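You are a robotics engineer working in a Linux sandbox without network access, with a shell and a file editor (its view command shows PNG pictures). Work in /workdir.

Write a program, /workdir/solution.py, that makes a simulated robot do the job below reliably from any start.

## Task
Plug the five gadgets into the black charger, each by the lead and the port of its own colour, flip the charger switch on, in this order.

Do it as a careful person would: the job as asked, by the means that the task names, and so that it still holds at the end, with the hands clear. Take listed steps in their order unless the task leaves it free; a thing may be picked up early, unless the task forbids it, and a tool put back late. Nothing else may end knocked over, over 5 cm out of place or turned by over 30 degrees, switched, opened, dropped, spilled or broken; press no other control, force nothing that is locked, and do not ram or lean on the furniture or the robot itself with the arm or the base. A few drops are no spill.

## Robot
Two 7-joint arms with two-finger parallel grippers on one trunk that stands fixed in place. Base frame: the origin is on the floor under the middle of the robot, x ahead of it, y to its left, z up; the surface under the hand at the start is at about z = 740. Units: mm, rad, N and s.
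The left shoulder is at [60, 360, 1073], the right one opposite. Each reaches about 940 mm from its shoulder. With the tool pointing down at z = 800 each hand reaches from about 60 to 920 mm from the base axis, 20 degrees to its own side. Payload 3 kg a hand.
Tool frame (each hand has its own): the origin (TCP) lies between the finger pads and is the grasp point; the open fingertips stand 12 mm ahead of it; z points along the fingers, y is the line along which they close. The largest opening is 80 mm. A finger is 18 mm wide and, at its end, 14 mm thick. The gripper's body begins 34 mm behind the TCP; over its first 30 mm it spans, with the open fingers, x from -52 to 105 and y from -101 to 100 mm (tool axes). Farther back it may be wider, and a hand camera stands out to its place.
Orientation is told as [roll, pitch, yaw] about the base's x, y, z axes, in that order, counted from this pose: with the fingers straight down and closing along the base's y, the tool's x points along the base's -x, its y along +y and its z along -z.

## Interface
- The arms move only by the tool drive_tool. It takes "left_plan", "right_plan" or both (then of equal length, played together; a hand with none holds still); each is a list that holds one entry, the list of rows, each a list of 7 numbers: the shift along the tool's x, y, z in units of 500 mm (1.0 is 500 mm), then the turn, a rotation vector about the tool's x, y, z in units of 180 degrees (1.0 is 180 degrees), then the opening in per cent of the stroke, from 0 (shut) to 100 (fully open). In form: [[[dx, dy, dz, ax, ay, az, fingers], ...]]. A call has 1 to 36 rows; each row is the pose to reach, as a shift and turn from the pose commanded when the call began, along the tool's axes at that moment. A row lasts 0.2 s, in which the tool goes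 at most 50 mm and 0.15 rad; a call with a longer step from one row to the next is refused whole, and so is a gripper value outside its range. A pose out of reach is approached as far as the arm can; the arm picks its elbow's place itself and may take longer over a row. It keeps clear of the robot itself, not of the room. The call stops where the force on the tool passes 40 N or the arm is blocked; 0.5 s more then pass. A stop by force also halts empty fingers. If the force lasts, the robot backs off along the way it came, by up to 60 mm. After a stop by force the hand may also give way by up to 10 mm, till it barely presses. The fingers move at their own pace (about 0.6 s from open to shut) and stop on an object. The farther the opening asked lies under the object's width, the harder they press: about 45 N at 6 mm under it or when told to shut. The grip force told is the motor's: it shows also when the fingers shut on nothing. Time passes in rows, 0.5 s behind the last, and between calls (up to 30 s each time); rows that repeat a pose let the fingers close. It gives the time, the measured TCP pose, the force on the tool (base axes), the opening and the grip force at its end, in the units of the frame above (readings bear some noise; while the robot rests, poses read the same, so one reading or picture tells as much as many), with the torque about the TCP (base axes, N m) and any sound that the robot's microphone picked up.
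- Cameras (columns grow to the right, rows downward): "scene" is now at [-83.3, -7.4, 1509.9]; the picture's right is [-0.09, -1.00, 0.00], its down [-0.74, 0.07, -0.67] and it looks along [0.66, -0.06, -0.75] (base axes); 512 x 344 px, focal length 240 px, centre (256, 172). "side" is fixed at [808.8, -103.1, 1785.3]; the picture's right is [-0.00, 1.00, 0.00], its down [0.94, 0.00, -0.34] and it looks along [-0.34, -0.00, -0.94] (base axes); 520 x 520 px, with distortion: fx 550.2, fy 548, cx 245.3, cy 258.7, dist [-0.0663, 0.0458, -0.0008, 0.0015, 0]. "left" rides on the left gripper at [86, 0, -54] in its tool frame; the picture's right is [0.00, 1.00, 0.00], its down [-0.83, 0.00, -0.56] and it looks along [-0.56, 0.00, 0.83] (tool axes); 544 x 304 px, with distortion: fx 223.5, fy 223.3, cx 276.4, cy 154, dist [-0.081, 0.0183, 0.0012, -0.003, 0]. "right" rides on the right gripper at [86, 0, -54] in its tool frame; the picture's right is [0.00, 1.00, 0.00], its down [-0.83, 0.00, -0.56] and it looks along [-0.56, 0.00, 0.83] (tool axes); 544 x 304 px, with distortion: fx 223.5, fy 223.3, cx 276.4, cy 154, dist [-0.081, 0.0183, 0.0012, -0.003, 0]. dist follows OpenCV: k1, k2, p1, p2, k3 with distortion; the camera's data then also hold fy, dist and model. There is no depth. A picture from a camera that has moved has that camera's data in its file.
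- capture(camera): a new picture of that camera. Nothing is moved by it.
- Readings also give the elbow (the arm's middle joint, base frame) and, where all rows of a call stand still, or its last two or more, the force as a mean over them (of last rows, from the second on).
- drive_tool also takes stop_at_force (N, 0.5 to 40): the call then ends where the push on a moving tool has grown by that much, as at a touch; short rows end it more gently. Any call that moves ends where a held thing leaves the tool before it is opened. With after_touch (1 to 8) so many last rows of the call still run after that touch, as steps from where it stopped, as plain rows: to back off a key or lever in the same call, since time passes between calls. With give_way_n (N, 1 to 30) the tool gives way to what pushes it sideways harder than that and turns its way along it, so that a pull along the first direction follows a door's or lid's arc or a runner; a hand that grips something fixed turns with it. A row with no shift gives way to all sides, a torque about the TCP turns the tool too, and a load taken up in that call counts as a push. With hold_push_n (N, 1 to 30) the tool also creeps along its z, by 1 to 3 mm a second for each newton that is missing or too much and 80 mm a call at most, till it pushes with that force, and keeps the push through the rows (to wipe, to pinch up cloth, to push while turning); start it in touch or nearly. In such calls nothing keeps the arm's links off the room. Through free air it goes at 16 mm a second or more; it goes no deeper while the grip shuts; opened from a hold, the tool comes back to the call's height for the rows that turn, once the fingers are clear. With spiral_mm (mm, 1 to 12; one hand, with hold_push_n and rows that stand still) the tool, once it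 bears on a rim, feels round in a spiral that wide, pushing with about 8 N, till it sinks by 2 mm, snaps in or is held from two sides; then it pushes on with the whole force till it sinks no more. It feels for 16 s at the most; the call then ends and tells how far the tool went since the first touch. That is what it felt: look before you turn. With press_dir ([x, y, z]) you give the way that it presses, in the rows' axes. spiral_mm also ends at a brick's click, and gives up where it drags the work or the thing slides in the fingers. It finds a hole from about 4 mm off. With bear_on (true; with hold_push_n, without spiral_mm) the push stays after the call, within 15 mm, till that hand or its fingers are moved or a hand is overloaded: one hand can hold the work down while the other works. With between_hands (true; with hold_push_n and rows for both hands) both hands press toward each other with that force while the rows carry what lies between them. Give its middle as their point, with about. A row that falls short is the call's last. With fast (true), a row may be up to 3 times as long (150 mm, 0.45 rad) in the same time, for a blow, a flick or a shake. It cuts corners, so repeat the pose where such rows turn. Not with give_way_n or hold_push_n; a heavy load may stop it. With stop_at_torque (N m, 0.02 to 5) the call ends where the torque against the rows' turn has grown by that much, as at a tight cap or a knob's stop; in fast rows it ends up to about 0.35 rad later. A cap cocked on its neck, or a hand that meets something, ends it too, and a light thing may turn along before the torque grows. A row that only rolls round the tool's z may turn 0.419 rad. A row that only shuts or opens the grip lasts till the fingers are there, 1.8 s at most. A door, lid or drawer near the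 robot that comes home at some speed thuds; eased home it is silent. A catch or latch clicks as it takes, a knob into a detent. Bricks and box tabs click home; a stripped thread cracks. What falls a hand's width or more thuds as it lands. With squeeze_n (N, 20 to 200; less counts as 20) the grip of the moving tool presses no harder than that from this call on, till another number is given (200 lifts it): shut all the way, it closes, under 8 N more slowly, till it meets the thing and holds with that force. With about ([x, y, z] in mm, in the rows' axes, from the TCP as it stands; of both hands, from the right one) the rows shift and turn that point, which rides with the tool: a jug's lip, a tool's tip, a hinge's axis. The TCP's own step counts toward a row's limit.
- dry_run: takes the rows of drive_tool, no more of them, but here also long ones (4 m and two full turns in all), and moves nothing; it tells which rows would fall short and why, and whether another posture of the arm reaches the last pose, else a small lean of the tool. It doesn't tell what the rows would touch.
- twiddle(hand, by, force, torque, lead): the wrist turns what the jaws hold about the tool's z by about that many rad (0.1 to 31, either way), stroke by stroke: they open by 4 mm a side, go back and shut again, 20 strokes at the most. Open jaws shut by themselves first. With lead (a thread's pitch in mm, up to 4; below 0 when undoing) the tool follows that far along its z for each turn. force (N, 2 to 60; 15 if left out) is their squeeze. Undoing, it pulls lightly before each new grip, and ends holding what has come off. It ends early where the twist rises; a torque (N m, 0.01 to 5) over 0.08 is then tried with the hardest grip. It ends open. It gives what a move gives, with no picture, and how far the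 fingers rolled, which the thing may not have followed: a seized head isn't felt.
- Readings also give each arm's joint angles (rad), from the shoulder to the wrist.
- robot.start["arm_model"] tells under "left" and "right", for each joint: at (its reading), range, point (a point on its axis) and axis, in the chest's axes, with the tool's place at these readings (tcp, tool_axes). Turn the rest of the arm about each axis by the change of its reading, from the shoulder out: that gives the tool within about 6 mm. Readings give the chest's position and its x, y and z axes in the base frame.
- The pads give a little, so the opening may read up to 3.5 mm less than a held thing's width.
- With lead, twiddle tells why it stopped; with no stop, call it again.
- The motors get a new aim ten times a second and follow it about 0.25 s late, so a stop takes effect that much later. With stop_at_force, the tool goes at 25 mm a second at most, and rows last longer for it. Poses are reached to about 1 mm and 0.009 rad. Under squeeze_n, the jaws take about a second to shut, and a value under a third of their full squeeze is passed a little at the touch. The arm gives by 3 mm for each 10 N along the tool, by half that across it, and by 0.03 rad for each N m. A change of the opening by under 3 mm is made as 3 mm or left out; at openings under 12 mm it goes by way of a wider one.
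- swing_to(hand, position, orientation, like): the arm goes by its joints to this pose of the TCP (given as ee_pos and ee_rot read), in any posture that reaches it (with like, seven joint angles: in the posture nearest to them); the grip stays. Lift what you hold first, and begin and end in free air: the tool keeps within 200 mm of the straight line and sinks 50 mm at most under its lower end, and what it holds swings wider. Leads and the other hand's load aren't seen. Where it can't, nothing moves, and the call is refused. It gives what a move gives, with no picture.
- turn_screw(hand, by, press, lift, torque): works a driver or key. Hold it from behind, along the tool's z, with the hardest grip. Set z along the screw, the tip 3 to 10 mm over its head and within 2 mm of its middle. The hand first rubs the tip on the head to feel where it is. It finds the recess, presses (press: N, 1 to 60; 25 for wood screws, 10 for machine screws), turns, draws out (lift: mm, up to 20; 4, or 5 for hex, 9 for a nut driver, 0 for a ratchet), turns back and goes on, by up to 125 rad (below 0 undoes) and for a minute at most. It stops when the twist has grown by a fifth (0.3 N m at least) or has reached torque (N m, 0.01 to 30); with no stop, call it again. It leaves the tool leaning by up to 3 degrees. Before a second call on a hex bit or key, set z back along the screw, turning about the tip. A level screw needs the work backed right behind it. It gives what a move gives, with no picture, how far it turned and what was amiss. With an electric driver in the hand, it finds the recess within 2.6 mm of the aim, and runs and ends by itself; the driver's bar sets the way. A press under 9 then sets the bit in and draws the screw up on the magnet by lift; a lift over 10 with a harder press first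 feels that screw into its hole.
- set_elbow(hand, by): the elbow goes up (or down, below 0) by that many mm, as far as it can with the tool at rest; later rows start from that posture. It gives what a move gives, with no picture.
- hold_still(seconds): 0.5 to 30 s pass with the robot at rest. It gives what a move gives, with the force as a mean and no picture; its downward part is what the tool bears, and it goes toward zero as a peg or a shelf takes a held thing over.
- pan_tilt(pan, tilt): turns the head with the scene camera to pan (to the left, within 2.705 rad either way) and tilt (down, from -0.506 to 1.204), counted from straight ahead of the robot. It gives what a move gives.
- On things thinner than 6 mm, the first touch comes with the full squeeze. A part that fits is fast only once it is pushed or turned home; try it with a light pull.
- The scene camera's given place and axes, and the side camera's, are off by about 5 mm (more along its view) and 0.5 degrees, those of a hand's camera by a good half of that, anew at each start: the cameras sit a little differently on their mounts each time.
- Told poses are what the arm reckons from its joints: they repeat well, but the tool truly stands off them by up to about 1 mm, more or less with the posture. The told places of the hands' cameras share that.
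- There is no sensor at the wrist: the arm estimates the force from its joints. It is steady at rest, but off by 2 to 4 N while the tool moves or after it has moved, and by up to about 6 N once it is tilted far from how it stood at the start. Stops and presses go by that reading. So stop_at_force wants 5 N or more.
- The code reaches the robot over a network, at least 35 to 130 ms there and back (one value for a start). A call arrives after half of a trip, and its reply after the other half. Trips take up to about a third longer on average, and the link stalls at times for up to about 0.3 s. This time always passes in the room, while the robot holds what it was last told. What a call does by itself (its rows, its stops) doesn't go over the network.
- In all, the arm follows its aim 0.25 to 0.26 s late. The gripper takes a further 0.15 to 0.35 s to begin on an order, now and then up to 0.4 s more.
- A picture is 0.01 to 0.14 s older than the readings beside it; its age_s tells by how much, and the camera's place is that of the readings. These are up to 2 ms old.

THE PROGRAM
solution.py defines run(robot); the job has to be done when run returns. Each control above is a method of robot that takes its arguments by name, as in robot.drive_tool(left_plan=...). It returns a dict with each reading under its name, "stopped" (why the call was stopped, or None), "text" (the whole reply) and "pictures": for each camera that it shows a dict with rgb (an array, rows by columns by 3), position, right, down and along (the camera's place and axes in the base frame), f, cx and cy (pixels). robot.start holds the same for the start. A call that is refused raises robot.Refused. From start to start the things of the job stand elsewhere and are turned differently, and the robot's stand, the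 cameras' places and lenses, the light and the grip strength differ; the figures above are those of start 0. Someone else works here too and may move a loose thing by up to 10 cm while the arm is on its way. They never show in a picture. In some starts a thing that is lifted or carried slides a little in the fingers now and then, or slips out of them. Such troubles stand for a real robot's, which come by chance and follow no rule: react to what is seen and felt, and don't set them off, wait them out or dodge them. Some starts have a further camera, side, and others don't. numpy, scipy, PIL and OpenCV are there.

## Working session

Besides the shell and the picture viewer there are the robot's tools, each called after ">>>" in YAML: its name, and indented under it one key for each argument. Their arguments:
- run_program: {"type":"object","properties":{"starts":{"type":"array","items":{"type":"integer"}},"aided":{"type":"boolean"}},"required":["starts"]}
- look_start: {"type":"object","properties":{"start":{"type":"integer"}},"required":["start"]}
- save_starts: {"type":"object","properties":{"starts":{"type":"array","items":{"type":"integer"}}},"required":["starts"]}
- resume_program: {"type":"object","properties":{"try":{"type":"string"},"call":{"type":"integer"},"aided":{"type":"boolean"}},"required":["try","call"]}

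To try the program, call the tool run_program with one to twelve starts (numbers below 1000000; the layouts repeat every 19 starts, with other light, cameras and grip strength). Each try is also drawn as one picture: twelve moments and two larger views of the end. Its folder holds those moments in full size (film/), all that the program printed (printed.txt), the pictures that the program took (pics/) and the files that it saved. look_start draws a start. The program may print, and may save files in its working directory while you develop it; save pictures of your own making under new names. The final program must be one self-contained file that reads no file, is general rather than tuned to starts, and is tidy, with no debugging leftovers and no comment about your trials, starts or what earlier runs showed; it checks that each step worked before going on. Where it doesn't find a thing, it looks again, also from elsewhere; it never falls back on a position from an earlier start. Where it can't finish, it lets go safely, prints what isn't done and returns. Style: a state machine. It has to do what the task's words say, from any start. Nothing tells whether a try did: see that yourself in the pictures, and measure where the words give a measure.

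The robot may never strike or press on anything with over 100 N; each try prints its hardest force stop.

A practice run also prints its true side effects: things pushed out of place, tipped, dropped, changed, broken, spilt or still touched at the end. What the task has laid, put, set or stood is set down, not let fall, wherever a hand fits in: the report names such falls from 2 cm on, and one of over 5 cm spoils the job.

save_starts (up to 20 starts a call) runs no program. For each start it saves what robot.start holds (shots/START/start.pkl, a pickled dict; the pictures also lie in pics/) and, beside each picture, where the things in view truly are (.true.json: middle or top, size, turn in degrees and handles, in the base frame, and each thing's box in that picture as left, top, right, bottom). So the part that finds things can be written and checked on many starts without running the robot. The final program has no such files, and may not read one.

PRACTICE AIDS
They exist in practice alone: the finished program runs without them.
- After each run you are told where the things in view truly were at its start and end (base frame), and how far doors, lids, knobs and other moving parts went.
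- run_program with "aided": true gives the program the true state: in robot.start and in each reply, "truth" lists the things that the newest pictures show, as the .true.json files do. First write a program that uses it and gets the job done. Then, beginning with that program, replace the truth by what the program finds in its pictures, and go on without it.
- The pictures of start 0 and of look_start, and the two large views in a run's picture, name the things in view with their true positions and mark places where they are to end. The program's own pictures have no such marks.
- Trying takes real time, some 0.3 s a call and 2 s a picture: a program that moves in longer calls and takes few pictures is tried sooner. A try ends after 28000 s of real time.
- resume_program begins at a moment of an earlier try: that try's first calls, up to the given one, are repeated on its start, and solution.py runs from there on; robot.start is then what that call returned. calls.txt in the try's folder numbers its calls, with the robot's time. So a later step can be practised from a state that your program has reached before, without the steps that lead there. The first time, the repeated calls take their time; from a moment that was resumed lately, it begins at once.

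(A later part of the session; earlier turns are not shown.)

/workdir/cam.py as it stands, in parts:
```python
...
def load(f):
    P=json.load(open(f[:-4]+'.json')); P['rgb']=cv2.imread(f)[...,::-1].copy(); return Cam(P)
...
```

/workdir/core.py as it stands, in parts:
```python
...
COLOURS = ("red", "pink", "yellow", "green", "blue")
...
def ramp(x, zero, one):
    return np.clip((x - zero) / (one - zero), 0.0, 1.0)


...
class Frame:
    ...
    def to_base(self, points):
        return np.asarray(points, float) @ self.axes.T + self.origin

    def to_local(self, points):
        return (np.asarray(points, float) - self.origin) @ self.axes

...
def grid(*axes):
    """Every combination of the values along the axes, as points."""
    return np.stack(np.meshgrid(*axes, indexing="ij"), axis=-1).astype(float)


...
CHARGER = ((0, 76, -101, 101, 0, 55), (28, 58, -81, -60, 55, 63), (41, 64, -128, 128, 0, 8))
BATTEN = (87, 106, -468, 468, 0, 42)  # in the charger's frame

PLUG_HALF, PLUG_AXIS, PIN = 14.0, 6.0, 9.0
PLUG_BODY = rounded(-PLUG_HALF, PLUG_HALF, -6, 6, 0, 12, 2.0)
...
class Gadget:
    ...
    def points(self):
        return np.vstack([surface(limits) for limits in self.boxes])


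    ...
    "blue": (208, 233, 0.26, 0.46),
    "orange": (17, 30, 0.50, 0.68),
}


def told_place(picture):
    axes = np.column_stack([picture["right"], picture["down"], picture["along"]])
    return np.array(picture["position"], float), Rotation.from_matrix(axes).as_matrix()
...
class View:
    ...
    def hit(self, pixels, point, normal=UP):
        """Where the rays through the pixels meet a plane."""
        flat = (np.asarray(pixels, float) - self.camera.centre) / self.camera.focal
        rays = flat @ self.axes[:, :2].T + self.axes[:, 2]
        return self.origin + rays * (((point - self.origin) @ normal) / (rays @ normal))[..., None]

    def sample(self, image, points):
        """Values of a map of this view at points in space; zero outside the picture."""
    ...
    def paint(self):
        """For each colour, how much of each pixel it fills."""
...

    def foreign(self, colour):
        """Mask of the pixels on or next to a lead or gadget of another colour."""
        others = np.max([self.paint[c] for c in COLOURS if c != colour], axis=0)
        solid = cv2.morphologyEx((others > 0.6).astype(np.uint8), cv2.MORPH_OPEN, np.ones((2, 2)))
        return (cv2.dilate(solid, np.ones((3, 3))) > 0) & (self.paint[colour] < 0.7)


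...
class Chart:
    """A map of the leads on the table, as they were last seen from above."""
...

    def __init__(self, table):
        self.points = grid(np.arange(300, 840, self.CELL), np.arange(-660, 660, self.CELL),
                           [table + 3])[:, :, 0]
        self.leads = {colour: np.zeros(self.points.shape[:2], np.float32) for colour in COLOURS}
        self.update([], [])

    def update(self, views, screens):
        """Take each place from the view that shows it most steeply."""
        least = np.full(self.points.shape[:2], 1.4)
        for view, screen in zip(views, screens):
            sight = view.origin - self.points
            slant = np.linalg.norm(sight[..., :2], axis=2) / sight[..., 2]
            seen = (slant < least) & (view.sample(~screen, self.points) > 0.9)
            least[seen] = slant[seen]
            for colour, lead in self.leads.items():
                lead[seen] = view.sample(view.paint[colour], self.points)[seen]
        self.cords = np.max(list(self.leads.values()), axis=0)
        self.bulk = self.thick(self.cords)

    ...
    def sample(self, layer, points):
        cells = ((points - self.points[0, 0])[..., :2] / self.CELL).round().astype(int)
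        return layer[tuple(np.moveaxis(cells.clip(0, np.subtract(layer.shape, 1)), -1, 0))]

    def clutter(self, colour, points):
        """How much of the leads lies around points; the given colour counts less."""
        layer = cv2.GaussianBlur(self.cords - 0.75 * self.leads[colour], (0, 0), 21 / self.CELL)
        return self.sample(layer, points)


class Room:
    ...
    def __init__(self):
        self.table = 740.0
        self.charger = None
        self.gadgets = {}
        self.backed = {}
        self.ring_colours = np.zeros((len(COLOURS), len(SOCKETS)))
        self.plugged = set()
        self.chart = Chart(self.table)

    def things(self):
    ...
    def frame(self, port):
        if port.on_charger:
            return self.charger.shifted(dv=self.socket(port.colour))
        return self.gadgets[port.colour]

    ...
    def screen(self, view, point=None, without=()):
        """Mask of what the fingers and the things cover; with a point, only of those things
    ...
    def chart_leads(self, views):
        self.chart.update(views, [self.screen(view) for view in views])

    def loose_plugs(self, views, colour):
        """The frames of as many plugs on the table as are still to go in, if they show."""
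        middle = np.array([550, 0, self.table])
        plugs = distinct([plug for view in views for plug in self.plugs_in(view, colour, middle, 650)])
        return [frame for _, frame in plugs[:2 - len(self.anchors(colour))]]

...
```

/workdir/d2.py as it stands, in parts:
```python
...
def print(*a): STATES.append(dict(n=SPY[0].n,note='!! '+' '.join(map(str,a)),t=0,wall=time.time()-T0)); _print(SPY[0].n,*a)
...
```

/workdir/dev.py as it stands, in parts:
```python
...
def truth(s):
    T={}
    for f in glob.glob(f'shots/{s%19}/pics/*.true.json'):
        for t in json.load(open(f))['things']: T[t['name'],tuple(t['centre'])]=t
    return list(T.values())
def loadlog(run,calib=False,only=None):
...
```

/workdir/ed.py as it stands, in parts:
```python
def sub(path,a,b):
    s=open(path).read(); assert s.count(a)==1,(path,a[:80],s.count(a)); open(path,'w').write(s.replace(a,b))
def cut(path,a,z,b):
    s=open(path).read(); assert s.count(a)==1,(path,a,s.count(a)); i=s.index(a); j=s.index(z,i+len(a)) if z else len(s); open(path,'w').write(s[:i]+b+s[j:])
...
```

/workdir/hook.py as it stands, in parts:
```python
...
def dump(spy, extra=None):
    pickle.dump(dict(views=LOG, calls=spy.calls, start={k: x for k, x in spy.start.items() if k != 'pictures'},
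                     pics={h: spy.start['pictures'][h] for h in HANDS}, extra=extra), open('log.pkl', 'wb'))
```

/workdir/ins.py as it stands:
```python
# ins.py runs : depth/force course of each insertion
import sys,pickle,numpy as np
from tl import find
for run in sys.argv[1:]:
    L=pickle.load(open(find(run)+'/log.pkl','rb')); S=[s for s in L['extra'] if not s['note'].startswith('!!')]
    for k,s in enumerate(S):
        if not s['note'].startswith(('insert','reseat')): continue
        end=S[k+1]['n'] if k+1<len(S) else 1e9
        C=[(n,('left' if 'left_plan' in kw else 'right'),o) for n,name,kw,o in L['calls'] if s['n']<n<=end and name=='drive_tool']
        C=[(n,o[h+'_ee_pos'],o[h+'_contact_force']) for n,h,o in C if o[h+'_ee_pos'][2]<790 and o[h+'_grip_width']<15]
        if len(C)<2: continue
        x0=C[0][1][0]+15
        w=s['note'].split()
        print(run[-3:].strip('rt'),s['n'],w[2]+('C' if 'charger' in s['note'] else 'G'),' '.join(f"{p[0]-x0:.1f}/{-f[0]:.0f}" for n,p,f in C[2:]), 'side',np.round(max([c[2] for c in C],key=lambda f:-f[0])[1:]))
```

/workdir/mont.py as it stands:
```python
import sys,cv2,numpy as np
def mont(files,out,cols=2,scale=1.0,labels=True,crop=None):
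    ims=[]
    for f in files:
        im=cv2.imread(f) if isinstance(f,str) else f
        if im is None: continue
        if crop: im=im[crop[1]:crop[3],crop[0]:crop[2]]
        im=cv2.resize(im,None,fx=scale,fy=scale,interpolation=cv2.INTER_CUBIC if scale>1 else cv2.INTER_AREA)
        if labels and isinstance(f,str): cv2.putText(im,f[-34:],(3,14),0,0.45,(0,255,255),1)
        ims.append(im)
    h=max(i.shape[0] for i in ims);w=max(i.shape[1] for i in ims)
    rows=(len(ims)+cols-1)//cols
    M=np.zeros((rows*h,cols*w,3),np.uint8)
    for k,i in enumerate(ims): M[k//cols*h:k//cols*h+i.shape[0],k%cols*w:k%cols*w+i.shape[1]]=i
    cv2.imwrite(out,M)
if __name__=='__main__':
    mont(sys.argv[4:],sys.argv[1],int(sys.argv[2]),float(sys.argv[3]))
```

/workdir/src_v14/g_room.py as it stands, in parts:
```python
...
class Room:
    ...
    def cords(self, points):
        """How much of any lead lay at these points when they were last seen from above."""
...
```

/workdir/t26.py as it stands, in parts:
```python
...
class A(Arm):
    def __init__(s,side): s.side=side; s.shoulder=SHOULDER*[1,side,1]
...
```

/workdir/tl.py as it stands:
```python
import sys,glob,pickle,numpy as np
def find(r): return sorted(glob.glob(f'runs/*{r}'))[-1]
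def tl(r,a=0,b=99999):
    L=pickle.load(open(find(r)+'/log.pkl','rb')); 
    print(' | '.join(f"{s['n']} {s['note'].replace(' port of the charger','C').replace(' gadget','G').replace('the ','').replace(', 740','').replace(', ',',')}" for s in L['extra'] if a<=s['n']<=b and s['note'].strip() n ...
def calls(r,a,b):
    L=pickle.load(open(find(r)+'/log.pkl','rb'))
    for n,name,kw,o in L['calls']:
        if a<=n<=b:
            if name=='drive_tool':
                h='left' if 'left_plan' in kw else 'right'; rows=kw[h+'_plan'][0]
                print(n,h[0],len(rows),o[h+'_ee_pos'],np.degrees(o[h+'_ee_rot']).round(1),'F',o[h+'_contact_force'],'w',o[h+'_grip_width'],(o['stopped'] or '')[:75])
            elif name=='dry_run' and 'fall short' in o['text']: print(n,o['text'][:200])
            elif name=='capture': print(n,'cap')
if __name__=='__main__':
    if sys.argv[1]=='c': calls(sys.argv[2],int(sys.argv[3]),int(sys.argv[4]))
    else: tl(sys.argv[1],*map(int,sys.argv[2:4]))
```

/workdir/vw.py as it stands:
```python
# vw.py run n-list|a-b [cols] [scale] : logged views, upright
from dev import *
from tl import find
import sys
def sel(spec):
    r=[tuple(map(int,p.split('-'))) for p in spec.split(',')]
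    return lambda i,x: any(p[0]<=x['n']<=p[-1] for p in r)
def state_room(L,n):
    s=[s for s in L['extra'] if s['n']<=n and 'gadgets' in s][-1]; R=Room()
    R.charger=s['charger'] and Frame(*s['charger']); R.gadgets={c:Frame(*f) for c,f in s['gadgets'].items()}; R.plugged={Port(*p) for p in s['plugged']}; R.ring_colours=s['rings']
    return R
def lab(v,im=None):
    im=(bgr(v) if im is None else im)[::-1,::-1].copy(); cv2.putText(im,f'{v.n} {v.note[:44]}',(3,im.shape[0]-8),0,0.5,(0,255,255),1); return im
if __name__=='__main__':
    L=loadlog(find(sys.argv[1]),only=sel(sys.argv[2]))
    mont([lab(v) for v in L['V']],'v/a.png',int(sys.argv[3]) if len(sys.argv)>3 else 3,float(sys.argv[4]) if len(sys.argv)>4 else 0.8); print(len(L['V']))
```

```bash
cd /workdir && python vw.py 015_start209 365-390,455-480,535-545 3 0.8; python tl.py c 015_start209 454 480
```

```text
6
454 r 4 [413.8, -90.5, 799.1] [ 1.000e-01 -1.480e+01  1.248e+02] F [0.1, -1.4, -1.8] w 24.1 
455 right hand would fall short: row 6, 7 (row 6: joint 7 at its end (1 is at the shoulder); short by 0.0 mm and 0.279 rad; another posture of the arm reaches the last pose)
456 right hand would fall short: row 6, 7 (row 6: joint 2, 7 at its end (1 is at the shoulder); short by 1.0 mm and 0.262 rad; another posture of the arm reaches the last pose)
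457 right hand would fall short: row 6, 7 (row 6: joint 2, 7 at its end (1 is at the shoulder); short by 1.0 mm and 0.244 rad; another posture of the arm reaches the last pose)
458 right hand would fall short: row 6, 7 (row 6: joint 2, 7 at its end (1 is at the shoulder); short by 2.0 mm and 0.175 rad; another posture of the arm reaches the last pose)
460 r 6 [381.4, -43.8, 820.1] [  0.    5.1 125. ] F [-1.5, -1.7, 0.5] w 24.1 
461 cap
464 r 22 [388.8, -75.7, 809.7] [  0.1 -16.8 -18.4] F [1.0, -0.9, -2.0] w 24.1 
465 r 9 [390.9, -86.2, 806.2] [  0.1 -24.3 -66.2] F [-1.0, -0.8, 0.5] w 24.1 
466 r 3 [390.8, -86.2, 769.8] [  0.  -23.9 -66.2] F [-0.1, 0.2, -1.5] w 24.1 
467 r 14 [390.5, -85.9, 754.9] [  0.  -23.9 -66.1] F [-0.5, -1.8, 0.5] w 24.1 stopped in row 13 (right hand): the force on the tool changed by as much as
468 r 1 [390.5, -86.1, 755.9] [  0.  -23.9 -66.1] F [0.0, -2.1, -0.7] w 24.1 
469 r 6 [390.4, -86.1, 755.9] [  0.  -23.9 -66.1] F [0.1, -2.0, -0.7] w 10.9 
470 r 3 [390.6, -86.2, 800.5] [  0.  -23.9 -66.1] F [0.3, -1.7, -2.3] w 10.9 
472 r 21 [600.0, -463.0, 870.9] [ -0.1 -24.3   0. ] F [0.4, 0.5, -0.9] w 10.9 
473 cap
475 r 6 [621.8, -462.5, 805.6] [ -0.2 -24.1   0. ] F [0.7, 1.0, 1.0] w 10.9 
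476 cap
477 r 4 [630.8, -461.8, 777.2] [ -0.1 -24.2   0. ] F [0.8, -0.2, 0.3] w 10.9 
478 r 3 [635.6, -462.0, 778.0] [ -0.2 -24.    0.1] F [-5.0, 0.0, -0.3] w 10.9 
479 r 3 [636.8, -461.9, 777.9] [ -0.3 -23.8   0.1] F [-7.7, -0.9, -0.1] w 10.9 
480 r 2 [637.2, -461.9, 777.9] [ -0.3 -23.7   0.1] F [-9.6, -0.6, 0.0] w 10.9 
```

View /workdir/v/a.png

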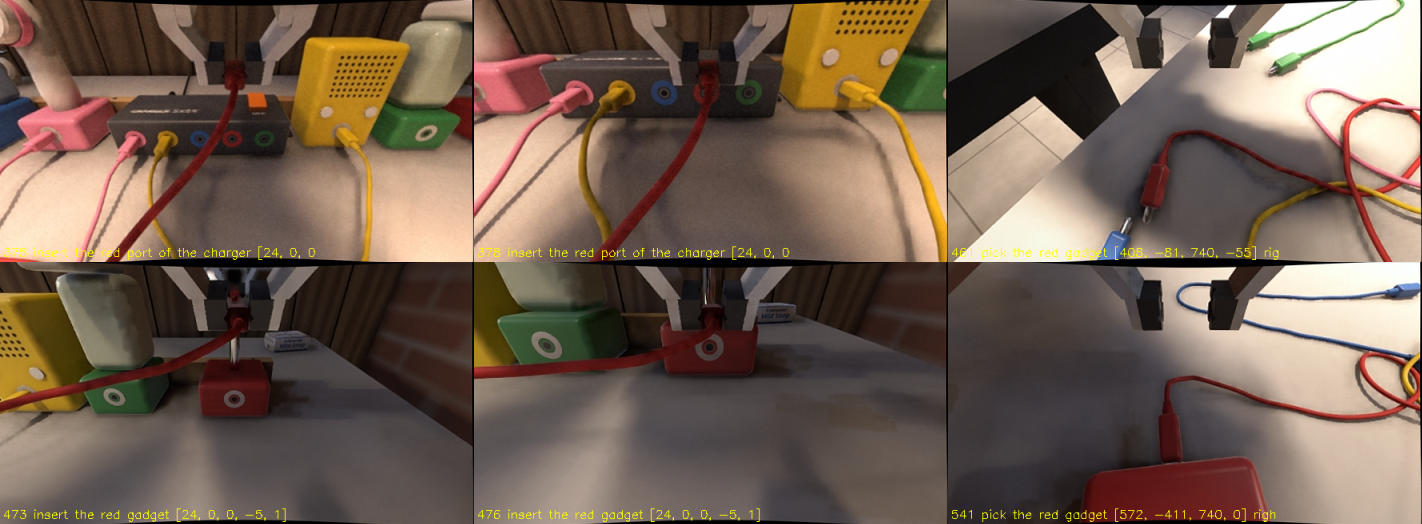

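```bash
cd /workdir && python ins.py 015_start213 015_start210 015_start216 015_start217 015_start212| cut -c1-420 | sed 's/side.*//'
```

```text
213 144 yellowC -7.2/2 -5.6/6 -5.3/9 -3.5/14 -3.0/16 -3.1/18 0.4/16 1.3/22 1.3/24 1.3/30 1.3/2 
213 185 yellowG -7.3/1 -5.7/4 -5.0/8 -5.0/7 -2.1/8 -0.4/12 -0.3/17 -0.3/26 -0.4/2 
213 224 redC -6.6/1 -5.0/4 -4.4/7 -3.8/9 -3.8/9 -2.8/14 -2.5/16 0.8/14 1.8/21 1.8/24 1.8/27 1.7/1 
213 328 redG -6.7/2 -4.7/3 -3.7/6 -2.4/6 -1.2/5 0.3/6 0.3/11 0.3/17 0.3/27 0.3/1 
213 489 pinkC -7.1/1 -5.8/6 -4.6/6 -4.1/9 -3.6/10 -3.6/10 -0.4/10 1.3/14 1.3/18 1.3/26 1.3/3 
213 683 pinkG -7.5/0 -5.3/3 -3.9/6 -3.5/8 -3.1/8 -3.1/8 -2.3/13 -0.4/12 1.7/12 1.9/18 1.9/26 1.9/3 
213 746 blueC -7.4/1 -6.1/5 -5.9/7 -4.9/15 -4.9/16 -4.2/21 -3.9/22 -3.7/25 -3.2/29 -3.2/30 -3.3/3 -15.0/-1 -10.6/-2 -7.8/-2 -5.8/5 -5.8/7 -5.5/15 -5.3/20 -4.5/24 -4.4/26 -3.9/30 -3.9/31 -4.0/3 -14.8/-2 -10.5/-1 -8.2/2 -8.2/9 -8.1/17 -8.2/4 -15.0/-2 -10.5/-2 -7.7/2 -7.7/8 -7.6/15 -7.6/2 -15.1/-2 -10.3/-1 -7.7/1 -6.5/2 -6.1/4 -5.5/4 -5.5/4 -5.1/12 -5.1/12 -4.6/17 -4.3/20 -4.1/23 -3.6/28 -3.6/28 -3.7/1 
213 822 blueC -7.3/-0 -5.2/4 -4.1/8 -4.0/9 -3.1/15 -3.1/16 -2.3/20 0.7/16 1.8/20 1.8/24 1.8/26 1.7/3 
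213 893 blueG -6.8/2 -5.4/6 -4.3/10 -4.0/13 -3.0/19 -2.8/20 1.1/16 1.1/30 1.1/3 
213 933 greenC -7.0/2 -5.8/4 -4.7/6 -4.3/8 -3.4/9 -3.4/9 -0.7/10 0.2/16 0.2/19 0.2/27 0.2/4 
213 1137 greenG -6.7/-1 -4.9/3 -4.3/6 -4.1/6 -2.2/9 0.5/8 1.0/14 1.0/14 1.1/21 1.0/1 
210 137 yellowC -7.9/5 -6.1/7 -4.6/9 -3.8/10 -2.7/10 -2.0/11 -1.1/10 -0.4/11 -0.4/13 -0.4/20 -0.3/30 -0.4/6 
210 198 yellowG -8.6/7 -7.6/10 -6.9/10 -6.7/12 -5.5/18 -4.6/22 -2.4/17 -1.0/17 -0.8/20 -0.7/30 -0.8/6 
210 239 pinkC -7.8/4 -6.3/8 -5.3/10 -4.9/10 -4.9/11 -3.7/16 -3.4/18 0.5/15 0.5/24 0.5/30 0.4/2 
210 326 pinkG -6.9/0 -4.8/4 -4.1/5 -3.7/7 -3.6/8 -2.1/13 1.1/9 2.0/16 2.0/21 2.0/26 2.0/3 
210 508 greenC -11.7/17 -11.2/17 -10.8/17 -10.3/17 -9.9/17 -9.6/17 -9.2/17 -8.8/17 -8.4/17 -8.1/18 -7.7/18 -6.7/19 -6.4/18 -5.9/3 -5.9/22 -6.0/8 -10.9/-3 -10.9/4 -10.7/6 -10.2/11 -9.3/12 -8.4/12 -7.4/12 -5.9/12 -5.6/15 -5.7/0 -11.0/-6 -12.1/10 -12.2/7 -12.2/13 -12.5/-2 -14.4/-4 -14.7/12 -14.8/4 -14.8/10 -14.8/-2 -15.0/1 -15.0/22 -15.0/13 -15.0/18 -15.0/5 -70.5/-2 
210 599 greenC  
210 733 redC -6.5/3 -4.8/6 -4.3/9 -4.3/9 -3.2/14 -3.0/16 0.7/13 0.8/26 0.7/3 
210 801 redG -7.2/7 -5.6/11 -5.0/13 -4.9/14 -2.5/13 -0.5/17 -0.5/22 -0.4/33 -0.5/7 
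210 928 blueC -8.8/4 -7.5/7 -6.5/9 -6.2/10 -4.9/14 -4.6/16 -4.6/16 -0.8/13 -0.4/22 -0.4/23 -0.4/28 -0.5/1 
210 1000 blueG -6.1/1 -3.6/5 -2.6/9 -2.1/9 -1.8/9 1.7/8 1.8/19 1.9/28 1.9/3 
210 1066 greenC -10.9/16 -10.3/16 -9.8/16 -9.6/16 -6.9/17 -5.8/21 -5.7/22 -5.7/8 -7.9/-4 -8.1/-1 -8.2/7 -8.0/13 -8.1/-1 -9.4/-9 -11.0/1 -11.6/3 -11.8/7 -13.7/-2 -15.3/-3 -15.6/18 -15.8/4 -15.9/10 -16.4/0 -16.6/11 -15.8/2 
210 1218 greenC -7.7/18 -6.3/20 -5.4/21 -4.2/20 -4.0/24 -3.5/30 -3.2/33 -3.2/16 -9.6/-0 -9.1/6 -7.6/7 -5.5/6 -4.1/9 -3.1/11 -3.1/14 -3.0/24 -2.8/30 -2.6/33 -2.5/5 -12.8/1 -8.8/6 -7.3/8 -5.5/7 -2.7/6 -2.2/12 -2.3/13 -2.2/19 -0.7/26 -0.4/31 -0.9/5 -12.6/-0 -8.2/3 -5.3/2 -2.4/3 -0.4/4 -0.4/9 -0.4/20 -0.4/28 -0.5/2 
210 1320 greenC -12.5/16 -8.4/12 -7.9/23 -7.8/20 -7.8/6 -13.9/0 -10.5/3 -7.8/4 -7.8/12 -7.8/19 -7.8/2 -15.5/-0 -11.9/9 -11.8/11 -7.5/6 -7.4/21 -7.4/4 -14.7/-1 -10.5/4 -7.5/4 -7.5/14 -7.5/21 -7.5/7 -14.6/-1 -9.9/3 -7.6/6 -7.6/12 -7.6/20 -7.6/5 
210 1375 greenC  
210 1443 greenC -7.3/13 -7.1/16 -6.8/23 -6.5/22 -6.2/22 -6.0/23 -5.9/9 -10.9/-1 -8.6/1 -5.7/2 -5.1/8 -5.1/8 -5.1/16 -5.1/22 -5.1/26 -5.1/32 -5.6/3 -13.5/-0 -8.1/0 -4.2/0 -2.2/6 -2.2/10 -1.8/18 -1.8/18 -0.5/21 -0.5/25 -0.4/27 -0.4/4 
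216 149 yellowC -6.9/5 -5.0/9 -4.4/13 -3.5/14 -3.3/16 -0.4/14 1.4/18 1.4/22 1.4/32 1.3/6 
216 189 yellowG -6.8/6 -5.6/9 -4.7/12 -4.7/12 -3.8/19 -3.3/21 -3.2/23 0.4/19 1.4/28 1.4/32 1.4/6 
216 230 pinkC -7.4/6 -5.9/10 -5.1/13 -4.8/14 -1.3/14 -0.3/21 -0.3/23 -0.2/33 -0.3/7 
216 289 pinkG -7.8/0 -5.2/4 -4.2/6 -3.7/8 -3.6/9 -0.8/10 1.5/12 1.6/20 1.6/26 1.6/5 
216 348 redC -6.6/6 -5.1/9 -4.4/11 -4.1/13 -2.5/17 -0.8/17 0.8/17 1.3/24 1.3/23 1.3/32 1.3/7 
216 457 redG -6.3/5 -4.6/9 -3.6/12 -2.5/11 -2.1/14 -2.1/15 1.3/12 2.1/20 2.1/23 2.2/32 2.1/7 
216 553 greenC -8.7/9 -8.0/11 -7.2/13 -7.2/13 -6.3/18 -5.9/20 -4.5/18 -3.5/18 -2.2/18 -1.9/20 -1.8/31 -1.9/6 
216 595 greenG -7.5/5 -5.5/8 -4.6/10 -4.1/11 -4.1/11 -1.4/12 0.8/15 0.8/21 0.9/30 0.8/6 
216 669 blueC -7.4/7 -6.0/10 -5.0/12 -4.5/11 -4.0/12 -4.0/12 -1.3/12 -0.8/20 -0.8/20 -0.8/28 -0.9/5 
216 834 blueG -7.3/3 -5.9/6 -5.3/9 -5.3/9 -4.0/16 -3.5/18 -3.4/19 0.3/15 0.6/26 0.6/32 0.6/4 
217 114 yellowC -7.6/2 -5.6/5 -4.6/7 -4.1/10 -3.8/11 -3.2/12 -3.2/13 0.0/10 0.7/20 0.7/23 0.7/29 0.7/1 
217 193 yellowG -8.0/3 -6.2/7 -5.5/10 -5.5/10 -4.7/15 -4.1/17 -4.0/18 -0.7/17 0.7/22 0.7/27 0.7/3 
217 234 pinkC -7.3/2 -6.0/6 -5.1/7 -4.8/9 -3.2/16 -1.0/12 0.9/13 0.9/22 1.0/29 0.9/3 
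217 386 pinkG -6.5/2 -4.6/6 -3.9/9 -3.1/11 -2.7/13 -2.7/13 0.9/8 1.0/19 1.0/29 1.0/3 
217 426 blueC -9.1/3 -8.0/7 -7.6/8 -7.5/9 -6.3/13 -5.6/17 -5.6/17 -2.5/16 -1.6/22 -1.6/25 -1.5/28 -1.6/-0 
217 468 blueG -7.1/2 -5.3/5 -4.4/8 -3.0/8 -1.9/7 -1.8/8 -0.1/11 -0.1/16 0.0/25 -0.1/1 
217 656 redC -7.7/2 -6.7/4 -5.6/7 -5.1/9 -5.1/9 -4.3/14 -3.7/16 -3.6/16 0.2/14 0.2/25 0.3/30 0.3/3 
217 710 redG -7.1/3 -5.8/7 -5.3/9 -5.2/10 -2.2/11 -0.3/13 -0.3/19 -0.2/25 -0.3/3 
212 161 pinkC -7.8/5 -6.5/7 -6.0/9 -5.3/10 -5.3/10 -2.7/12 -1.2/15 -1.2/19 -1.2/25 -1.2/4 
212 201 pinkG -7.5/5 -6.7/9 -6.6/10 -4.9/14 -4.3/16 -4.1/17 -0.1/13 0.4/22 0.4/25 0.4/28 0.4/4 
212 249 blueC -8.0/4 -7.1/6 -6.5/9 -6.5/9 -5.2/12 -4.7/15 -4.7/15 -3.7/20 -3.6/21 0.3/16 0.4/27 0.3/3 
212 294 blueG -6.5/1 -4.8/5 -3.8/9 -3.6/9 -0.8/13 1.3/12 1.4/19 1.5/26 1.4/2 
212 647 yellowC -8.0/4 -7.9/7 -7.9/15 -6.9/-0 -14.1/-0 -9.9/1 -6.8/3 -5.4/5 -5.1/8 -4.4/15 -4.4/16 -3.8/19 -3.8/20 -3.3/26 -3.3/26 -2.8/29 -2.8/32 -2.9/2 -14.2/-1 -10.2/-2 -8.0/3 -8.0/7 -7.9/14 -8.0/1 -14.3/-1 -9.4/-1 -6.8/1 -5.8/3 -5.4/6 -5.4/5 -4.1/10 -3.8/13 -3.3/20 -3.3/20 -2.5/24 -2.5/25 0.7/22 0.8/30 0.8/1 
```

```bash
cd /workdir && cat ed.py build.sh; python - <<'E'
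from dev import *
for s in (0,1,2,3,4):
    print(s,[(t['name'],t['centre'],t.get('size')) for t in truth(s) if 'lead' in t['name'] or 'cord' in t['name'] or 'plug' in t['name']][:7])
E
```

```text
def sub(path,a,b):
    s=open(path).read(); assert s.count(a)==1,(path,a[:80],s.count(a)); open(path,'w').write(s.replace(a,b))
def cut(path,a,z,b):
    s=open(path).read(); assert s.count(a)==1,(path,a,s.count(a)); i=s.index(a); j=s.index(z,i+len(a)) if z else len(s); open(path,'w').write(s[:i]+b+s[j:])
A,B,C,D,E,F,G,H,I=['src/'+n+'.py' for n in 'a_head b_geom c_shapes d_view e_fit f_arm g_room h_plan i_job'.split()]
#!/bin/bash
# build.sh [dev]: concatenate the parts
cd /workdir; cat src/[a-y]_*.py > core.py
if [ "$1" = final ]; then cp core.py solution.py; elif [ -n "$1" ]; then cat core.py $1 > solution.py; fi
0 [('green lead', [464.0, 207.0, 742.0], None), ('green plug', [389.0, 91.0, 746.0], [12.0, 12.0, 48.0]), ('green plug', [427.0, 74.0, 746.0], [12.0, 12.0, 48.0]), ('red lead', [560.0, 144.0, 743.0], None), ('red plug', [475.0, 4.0, 746.0], [12.0, 12.0, 48.0]), ('red plug', [510.0, -11.0, 746.0], [12.0, 12.0, 48.0]), ('yellow lead', [592.0, 22.0, 744.0], None)]
1 [('green lead', [412.0, 244.0, 742.0], None), ('green plug', [353.0, 119.0, 746.0], [12.0, 12.0, 48.0]), ('green plug', [393.0, 107.0, 746.0], [12.0, 12.0, 48.0]), ('red lead', [506.0, 321.0, 742.0], None), ('red plug', [465.0, 176.0, 746.0], [12.0, 12.0, 48.0]), ('red plug', [501.0, 156.0, 746.0], [12.0, 12.0, 48.0]), ('yellow lead', [549.0, 181.0, 742.0], None)]
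2 [('green lead', [545.0, 197.0, 742.0], None), ('green plug', [448.0, 98.0, 746.0], [12.0, 12.0, 48.0]), ('green plug', [482.0, 73.0, 746.0], [12.0, 12.0, 48.0]), ('red lead', [630.0, 50.0, 743.0], None), ('red plug', [554.0, -87.0, 746.0], [12.0, 12.0, 48.0]), ('red plug', [593.0, -101.0, 746.0], [12.0, 12.0, 48.0]), ('yellow lead', [627.0, 140.0, 742.0], None)]
3 [('green lead', [420.0, 155.0, 742.0], None), ('green plug', [375.0, 24.0, 746.0], [12.0, 12.0, 48.0]), ('green plug', [417.0, 17.0, 746.0], [12.0, 12.0, 48.0]), ('red lead', [512.0, 284.0, 742.0], None), ('red plug', [450.0, 133.0, 746.0], [12.0, 12.0, 48.0]), ('red plug', [491.0, 122.0, 746.0], [12.0, 12.0, 48.0]), ('yellow lead', [585.0, 206.0, 742.0], None)]
4 [('green lead', [292.0, 130.0, 742.0], None), ('green plug', [317.0, -6.0, 746.0], [12.0, 12.0, 48.0]), ('green plug', [356.0, 7.0, 746.0], [12.0, 12.0, 48.0]), ('red lead', [486.0, 325.0, 742.0], None), ('red plug', [485.0, 162.0, 746.0], [12.0, 12.0, 48.0]), ('red plug', [527.0, 167.0, 746.0], [12.0, 12.0, 48.0]), ('yellow lead', [455.0, 173.0, 743.0], None)]
```

```bash
cd /workdir && cp -r src src_v15 && cat > p1.py <<'E'
from ed import *
sub(C,"BATTEN = (87, 106, -468, 468, 0, 42)  # in the charger's frame\n",
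"BATTEN = (87, 106, -468, 468, 0, 42)  # in the charger's frame\nTABLE_FRONT, TABLE_HALF = -342.0, 650.0\n")
cut(G,'    def __init__(self, table):\n        self.points = grid(np.arange(300','    def update(',
'''    def __init__(self, charger):
        self.frame = charger
        self.local = grid(np.arange(TABLE_FRONT - 60, 30, self.CELL),
                          np.arange(-TABLE_HALF, TABLE_HALF, self.CELL), [3])[:, :, 0]
        self.points = charger.to_base(self.local)
        self.leads = {colour: np.zeros(self.points.shape[:2], np.float32) for colour in COLOURS}
        self.update([], [])

''')
sub(G,'''        cells = ((points - self.points[0, 0])[..., :2] / self.CELL).round().astype(int)
''','''        cells = ((self.frame.to_local(points) - self.local[0, 0])[..., :2] / self.CELL).round()
        cells = cells.astype(int)
''')
sub(G,'''    def clutter(self, colour, points):''','''    def trace(self, colour):
        """The points of a lead, without stray patches of its colour."""
        shown = (cv2.blur(self.leads[colour], (2, 2)) > 0.4) & (self.local[..., 0] < -5)
        _, parts = cv2.connectedComponents(cv2.dilate(shown.astype(np.uint8), np.ones((17, 17))))
        sizes = np.bincount(parts[shown], minlength=parts.max() + 1)
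        return self.points[shown & (sizes[parts] > max(40, 0.2 * sizes.max()))]

    def clutter(self, colour, points):''')
sub(G,"        self.chart = Chart(self.table)\n","        self.chart = None\n")
E
python p1.py && ./build.sh && cat > t27.py <<'E'
from top import *
ims=[]
for r in range(209,219):
    r=f'015_start{r}'
    L=pickle.load(open(find(r)+'/log.pkl','rb')); S=L['extra']
    st=[s['n'] for s in S if s['note'].startswith('choose')]
    n0=st[0]; nx=min([s['n'] for s in S if s['n']>n0]+[1e9])
    L=loadlog(find(r),only=lambda i,x:(n0<x['n']<=nx and x['note'].startswith('choose')))
    R=state_room(L,n0); R.chart=Chart(R.charger); R.chart_leads(L['V']); out=[]
    im=np.zeros(R.chart.points.shape,np.uint8)
    for c,col in zip(COLOURS,((0,0,255),(255,100,255),(0,255,255),(0,255,0),(255,100,0))):
        T=R.chart.trace(c); P=R.loose_plugs(L['V'],c)
        cells=((R.charger.to_local(T)-R.chart.local[0,0])[:,:2]/1.5).round().astype(int); im[cells[:,0],cells[:,1]]=col
        if len(P)==2 and len(T):
            m=(P[0].origin+P[1].origin)/2; out.append(f'{c} {np.linalg.norm(T-m,axis=1).max():.0f} n{len(T)}')
        else: out.append(f'{c} -{len(P)}')
    print(r,L['V'][0].hand,out); ims.append(im[::-1,::-1].copy())
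mont(ims,'v/a.png',2,0.8)
E
python t27.py
```

```text
015_start209 left ['red 33 n226', 'pink 30 n231', 'yellow 233 n1421', 'green 39 n321', 'blue 31 n295']
015_start210 right ['red 49 n383', 'pink 211 n979', 'yellow 48 n452', 'green 45 n340', 'blue 138 n489']
015_start211 right ['red 270 n984', 'pink 210 n1045', 'yellow 232 n850', 'green 109 n351', 'blue 258 n1015']
015_start212 right ['red 36 n353', 'pink 210 n805', 'yellow 35 n425', 'green 31 n292', 'blue 37 n331']
015_start213 right ['red 290 n888', 'pink 211 n1109', 'yellow 224 n1023', 'green 242 n773', 'blue 259 n669']
015_start214 right ['red 279 n612', 'pink 212 n842', 'yellow 174 n510', 'green 68 n268', 'blue 52 n357']
015_start215 left ['red 181 n523', 'pink 210 n1089', 'yellow 233 n801', 'green 32 n187', 'blue 54 n375']
015_start216 right ['red 109 n454', 'pink 202 n958', 'yellow 233 n682', 'green 55 n361', 'blue 261 n644']
015_start217 left ['red 292 n491', 'pink 210 n1241', 'yellow 231 n1081', 'green 245 n764', 'blue 100 n749']
015_start218 left ['red 37 n343', 'pink 91 n596', 'yellow 232 n784', 'green 42 n339', 'blue 32 n348']
```

View /workdir/v/a.png

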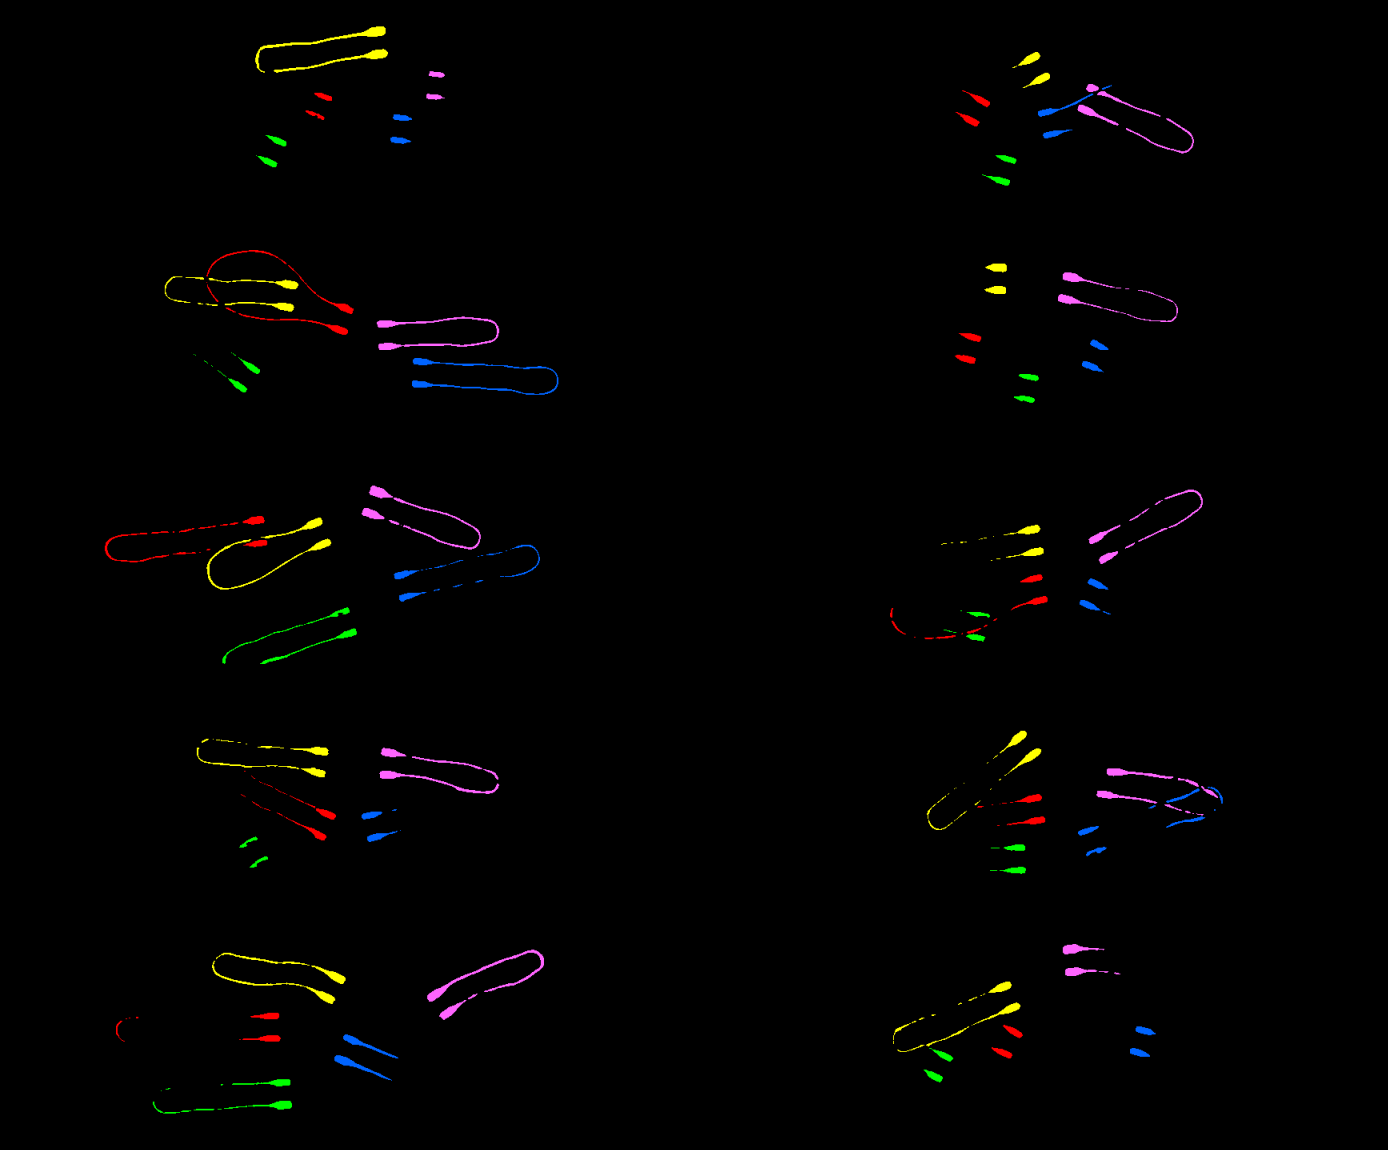

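```bash
cd /workdir && cat > t28.py <<'E'
from top import *
import pickle
VS={}
for r in range(209,219):
    r=f'015_start{r}'
    L=pickle.load(open(find(r)+'/log.pkl','rb')); S=L['extra']
    st=[s['n'] for s in S if s['note'].startswith('choose')]
    n0=st[0]; nx=min([s['n'] for s in S if s['n']>n0]+[1e9])
    L=loadlog(find(r),only=lambda i,x:(n0<x['n']<=nx and x['note'].startswith('choose')))
    VS[r]=(state_room(L,n0),L['V'])
pickle.dump(VS,open('v/ov.pkl','wb'))
E
python t28.py; cat > t29.py <<'E'
from top import *
VS=pickle.load(open('v/ov.pkl','rb')); ims=[]; H=[]
for r,(R,V) in VS.items():
    v=V[1]
    l=np.log(cv2.GaussianBlur(v.rgb,(0,0),0.8)+8)
    bg=np.log(cv2.medianBlur(v.rgb.clip(0,255).astype(np.uint8),21).astype(np.float32)+8)
    d=l-bg; a=d@np.array([2,-1,-1])/6**.5; b=d@np.array([0,1,-1])/2**.5
    m=np.hypot(a,b); h=np.degrees(np.arctan2(b,a))%360
    pts=v.hit(np.dstack(np.meshgrid(np.arange(m.shape[1]),np.arange(m.shape[0]))),np.array([0,0,742.]))
    lo=R.charger.to_local(pts); ok=v.clear&(lo[...,0]>-335)&(lo[...,0]<-40)&(np.abs(lo[...,1])<600)&~R.screen(v)
    print(r,'noise',np.percentile(m[ok],[50,80,90,95,99]).round(3))
    im=cv2.cvtColor(np.dstack([h,np.ones_like(h),np.clip(m/0.25,0,1)*ok]).astype(np.float32),cv2.COLOR_HSV2BGR)
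    ims.append((im*255).astype(np.uint8)[::-1,::-1][20:300].copy())
    H.append(np.histogram(h[ok&(m>0.1)],np.arange(0,361,10))[0])
for x in H: print(' '.join(f'{k//10:2d}' if k>=10 else ' .' for k in x))
print(' '.join(f'{k:2d}' for k in range(36)))
mont(ims,'v/a.png',3,0.9)
E
python t29.py
```

```text
015_start209 noise [0.01 0.02 0.03 0.12 0.29]
015_start210 noise [0.01 0.01 0.04 0.13 0.31]
015_start211 noise [0.01 0.01 0.03 0.12 0.35]
015_start212 noise [0.   0.01 0.04 0.11 0.24]
015_start213 noise [0.01 0.01 0.03 0.14 0.41]
015_start214 noise [0.   0.01 0.04 0.14 0.34]
015_start215 noise [0.   0.01 0.03 0.13 0.32]
015_start216 noise [0.01 0.01 0.05 0.14 0.32]
015_start217 noise [0.01 0.01 0.04 0.14 0.33]
015_start218 noise [0.   0.01 0.03 0.11 0.28]
117  5  2  2 20 97  .  2  9 27 23 10  6  3  1  .  .  .  .  .  5 42 111  .  .  .  .  .  .  .  .  1 19 54 36 16
108  5  3  4 47 99  .  .  .  .  . 11 68 10  3  .  .  .  1  3 18 86 55  3  1  1  1  .  1  1  1  4 15 57 27 38
82  2  2  2 14 135  .  .  .  .  . 26 46 14  8  .  .  .  .  4 21 69 35  3  .  .  .  .  .  .  .  . 13 81 13 38
107  .  .  . 68 72  .  .  .  .  . 14 26 13  8  2  2  1  2  . 14 26 118  .  .  .  .  .  .  .  1  . 17 72 14 36
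124  3  3  4 25 132  .  .  .  . 27 30 18  7  .  .  .  .  .  . 26 106 21  .  .  .  .  .  .  .  .  5 17 45 21 28
152  4  1  1 62 106  .  .  1  1 25 37 11  7  5  3  .  .  .  .  8 39 121  .  .  .  .  .  .  .  .  2 12 46 32 36
116  2  2  3 48 107  .  .  .  .  4 30  6 11 25  3  .  .  .  .  6 61 95  1  .  .  .  .  .  1  1  2 13 63 24 39
141  3  3  3 28 127  6  .  .  .  4 48 39 13  2  .  .  .  .  8 33 61 51  5  2  1  1  .  .  1  3  5 24 31 24 28
94  .  .  1 90 63  2  .  .  .  . 26 45 13 20 12  3  .  .  1 22 57 94  .  .  .  .  .  .  .  .  5 21 42 27 35
113  3  4  3 16 132  2  .  1  .  5 27 14 15 10  8  2  .  .  . 12 29 85  5  .  .  .  .  .  .  1  .  9 28 18 32
 0  1  2  3  4  5  6  7  8  9 10 11 12 13 14 15 16 17 18 19 20 21 22 23 24 25 26 27 28 29 30 31 32 33 34 35
```

View /workdir/v/a.png

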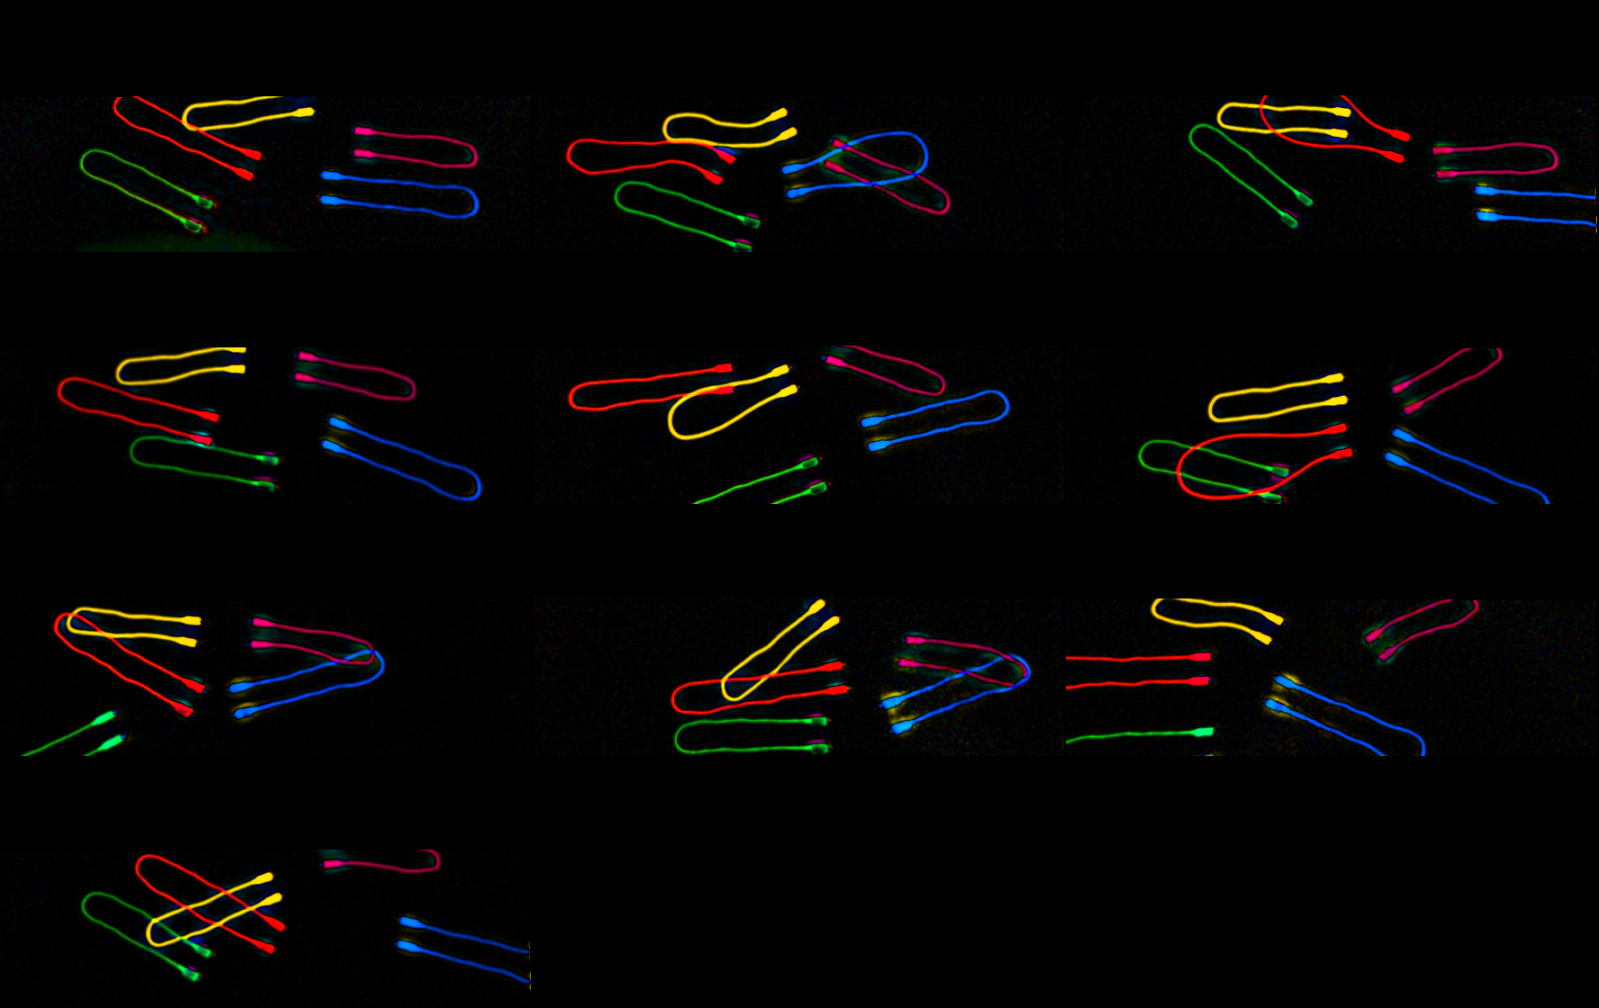

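```bash
cd /workdir && cat > p2.py <<'E'
from ed import *
sub(D,'''    "orange": (17, 30, 0.50, 0.68),
}
''','''    "orange": (17, 30, 0.50, 0.68),
}
# Hue windows for the tint that a thin cord gives to the table.
TINTS = {"pink": (-55, -11), "red": (-11, 22), "yellow": (32, 70), "green": (85, 170),
         "blue": (185, 245)}
''')
sub(D,'''    def foreign(self, colour):''','''    def cords(self, points, shown):
        """For each colour, which points of a grid on the table its lead covers. Cords are too
        thin to show their full colour, so they are told by how they tint their surroundings."""
        light = np.log(self.sample(cv2.GaussianBlur(self.rgb, (0, 0), 0.6), points) + 8)
        tint = (light - light.mean(axis=2, keepdims=True)) * shown[..., None]
        tint -= cv2.medianBlur((128 + 250 * tint).clip(0, 255).astype(np.uint8), 35) / 250 - 0.51
        tint = tint @ np.array([[0.816, 0], [-0.408, 0.707], [-0.408, -0.707]]) * shown[..., None]
        strength = np.linalg.norm(tint, axis=2)
        across, along = np.moveaxis(cv2.GaussianBlur(tint * strength[..., None], (0, 0), 1), 2, 0)
        hue = (np.degrees(np.arctan2(along, across)) + 90) % 360 - 90
        layers = {}
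        for colour, (low, high) in TINTS.items():
            own = (strength * (hue > low) * (hue <= high)).astype(np.float32)
            peak = cv2.dilate(own, np.ones((7, 7)))
            layers[colour] = ramp(own / (peak + 1e-3), 0.45, 0.7) * ramp(own, 0.05, 0.09)
        return layers

    def foreign(self, colour):''')
sub(G,'''            seen = (slant < least) & (view.sample(~screen, self.points) > 0.9)
            least[seen] = slant[seen]
            for colour, lead in self.leads.items():
                lead[seen] = view.sample(view.paint[colour], self.points)[seen]
''','''            shown = view.sample(~screen, self.points) > 0.9
            best = shown & (slant < least)
            least[best] = slant[best]
            for colour, layer in view.cords(self.points, shown).items():
                self.leads[colour][best] = layer[best]
''')
E
python p2.py && ./build.sh && cat > t27.py <<'E'
from top import *
ims=[]
VS=pickle.load(open('v/ov.pkl','rb'))
COL=dict(zip(COLOURS,((0,0,255),(255,100,255),(0,255,255),(0,255,0),(255,100,0))))
for r,(R,V) in VS.items():
    t=time.time();R.chart=Chart(R.charger); R.chart_leads(V); out=[]; t=time.time()-t
    im=np.zeros(R.chart.points.shape,np.uint8); im[R.chart.cords>0.5]=120
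    for c,col in COL.items():
        T=R.chart.trace(c); P=R.loose_plugs(V,c)
        cells=((R.charger.to_local(T)-R.chart.local[0,0])[:,:2]/1.5).round().astype(int); im[cells[:,0],cells[:,1]]=col
        if len(P)==2 and len(T):
            m=(P[0].origin+P[1].origin)/2; out.append(f'{c} {np.linalg.norm(T-m,axis=1).max():.0f}')
        else: out.append(f'{c} -{len(P)}')
    im[R.chart.bulk>0.5]=255
    print(r,V[0].hand,out,round(t,2)); ims.append(im[::-1,::-1][:,100:780].copy())
mont(ims,'v/a.png',3,0.75)
E
python t27.py
```

```text
015_start209 left ['red 294', 'pink 207', 'yellow 529', 'green 246', 'blue 259'] 0.17
015_start210 right ['red 285', 'pink 212', 'yellow 228', 'green 244', 'blue 280'] 0.14
015_start211 right ['red 624', 'pink 211', 'yellow 235', 'green 245', 'blue 705'] 0.17
015_start212 right ['red 798', 'pink 212', 'yellow 233', 'green 244', 'blue 261'] 0.18
015_start213 right ['red 614', 'pink 212', 'yellow 225', 'green 243', 'blue 378'] 0.15
015_start214 right ['red 280', 'pink 213', 'yellow 234', 'green 243', 'blue 260'] 0.17
015_start215 left ['red 551', 'pink 210', 'yellow 234', 'green 198', 'blue 261'] 0.17
015_start216 right ['red 664', 'pink 206', 'yellow 234', 'green 242', 'blue 462'] 0.16
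015_start217 left ['red 658', 'pink 210', 'yellow 232', 'green 245', 'blue 258'] 0.17
015_start218 left ['red 444', 'pink 208', 'yellow 235', 'green 247', 'blue 525'] 0.16
```

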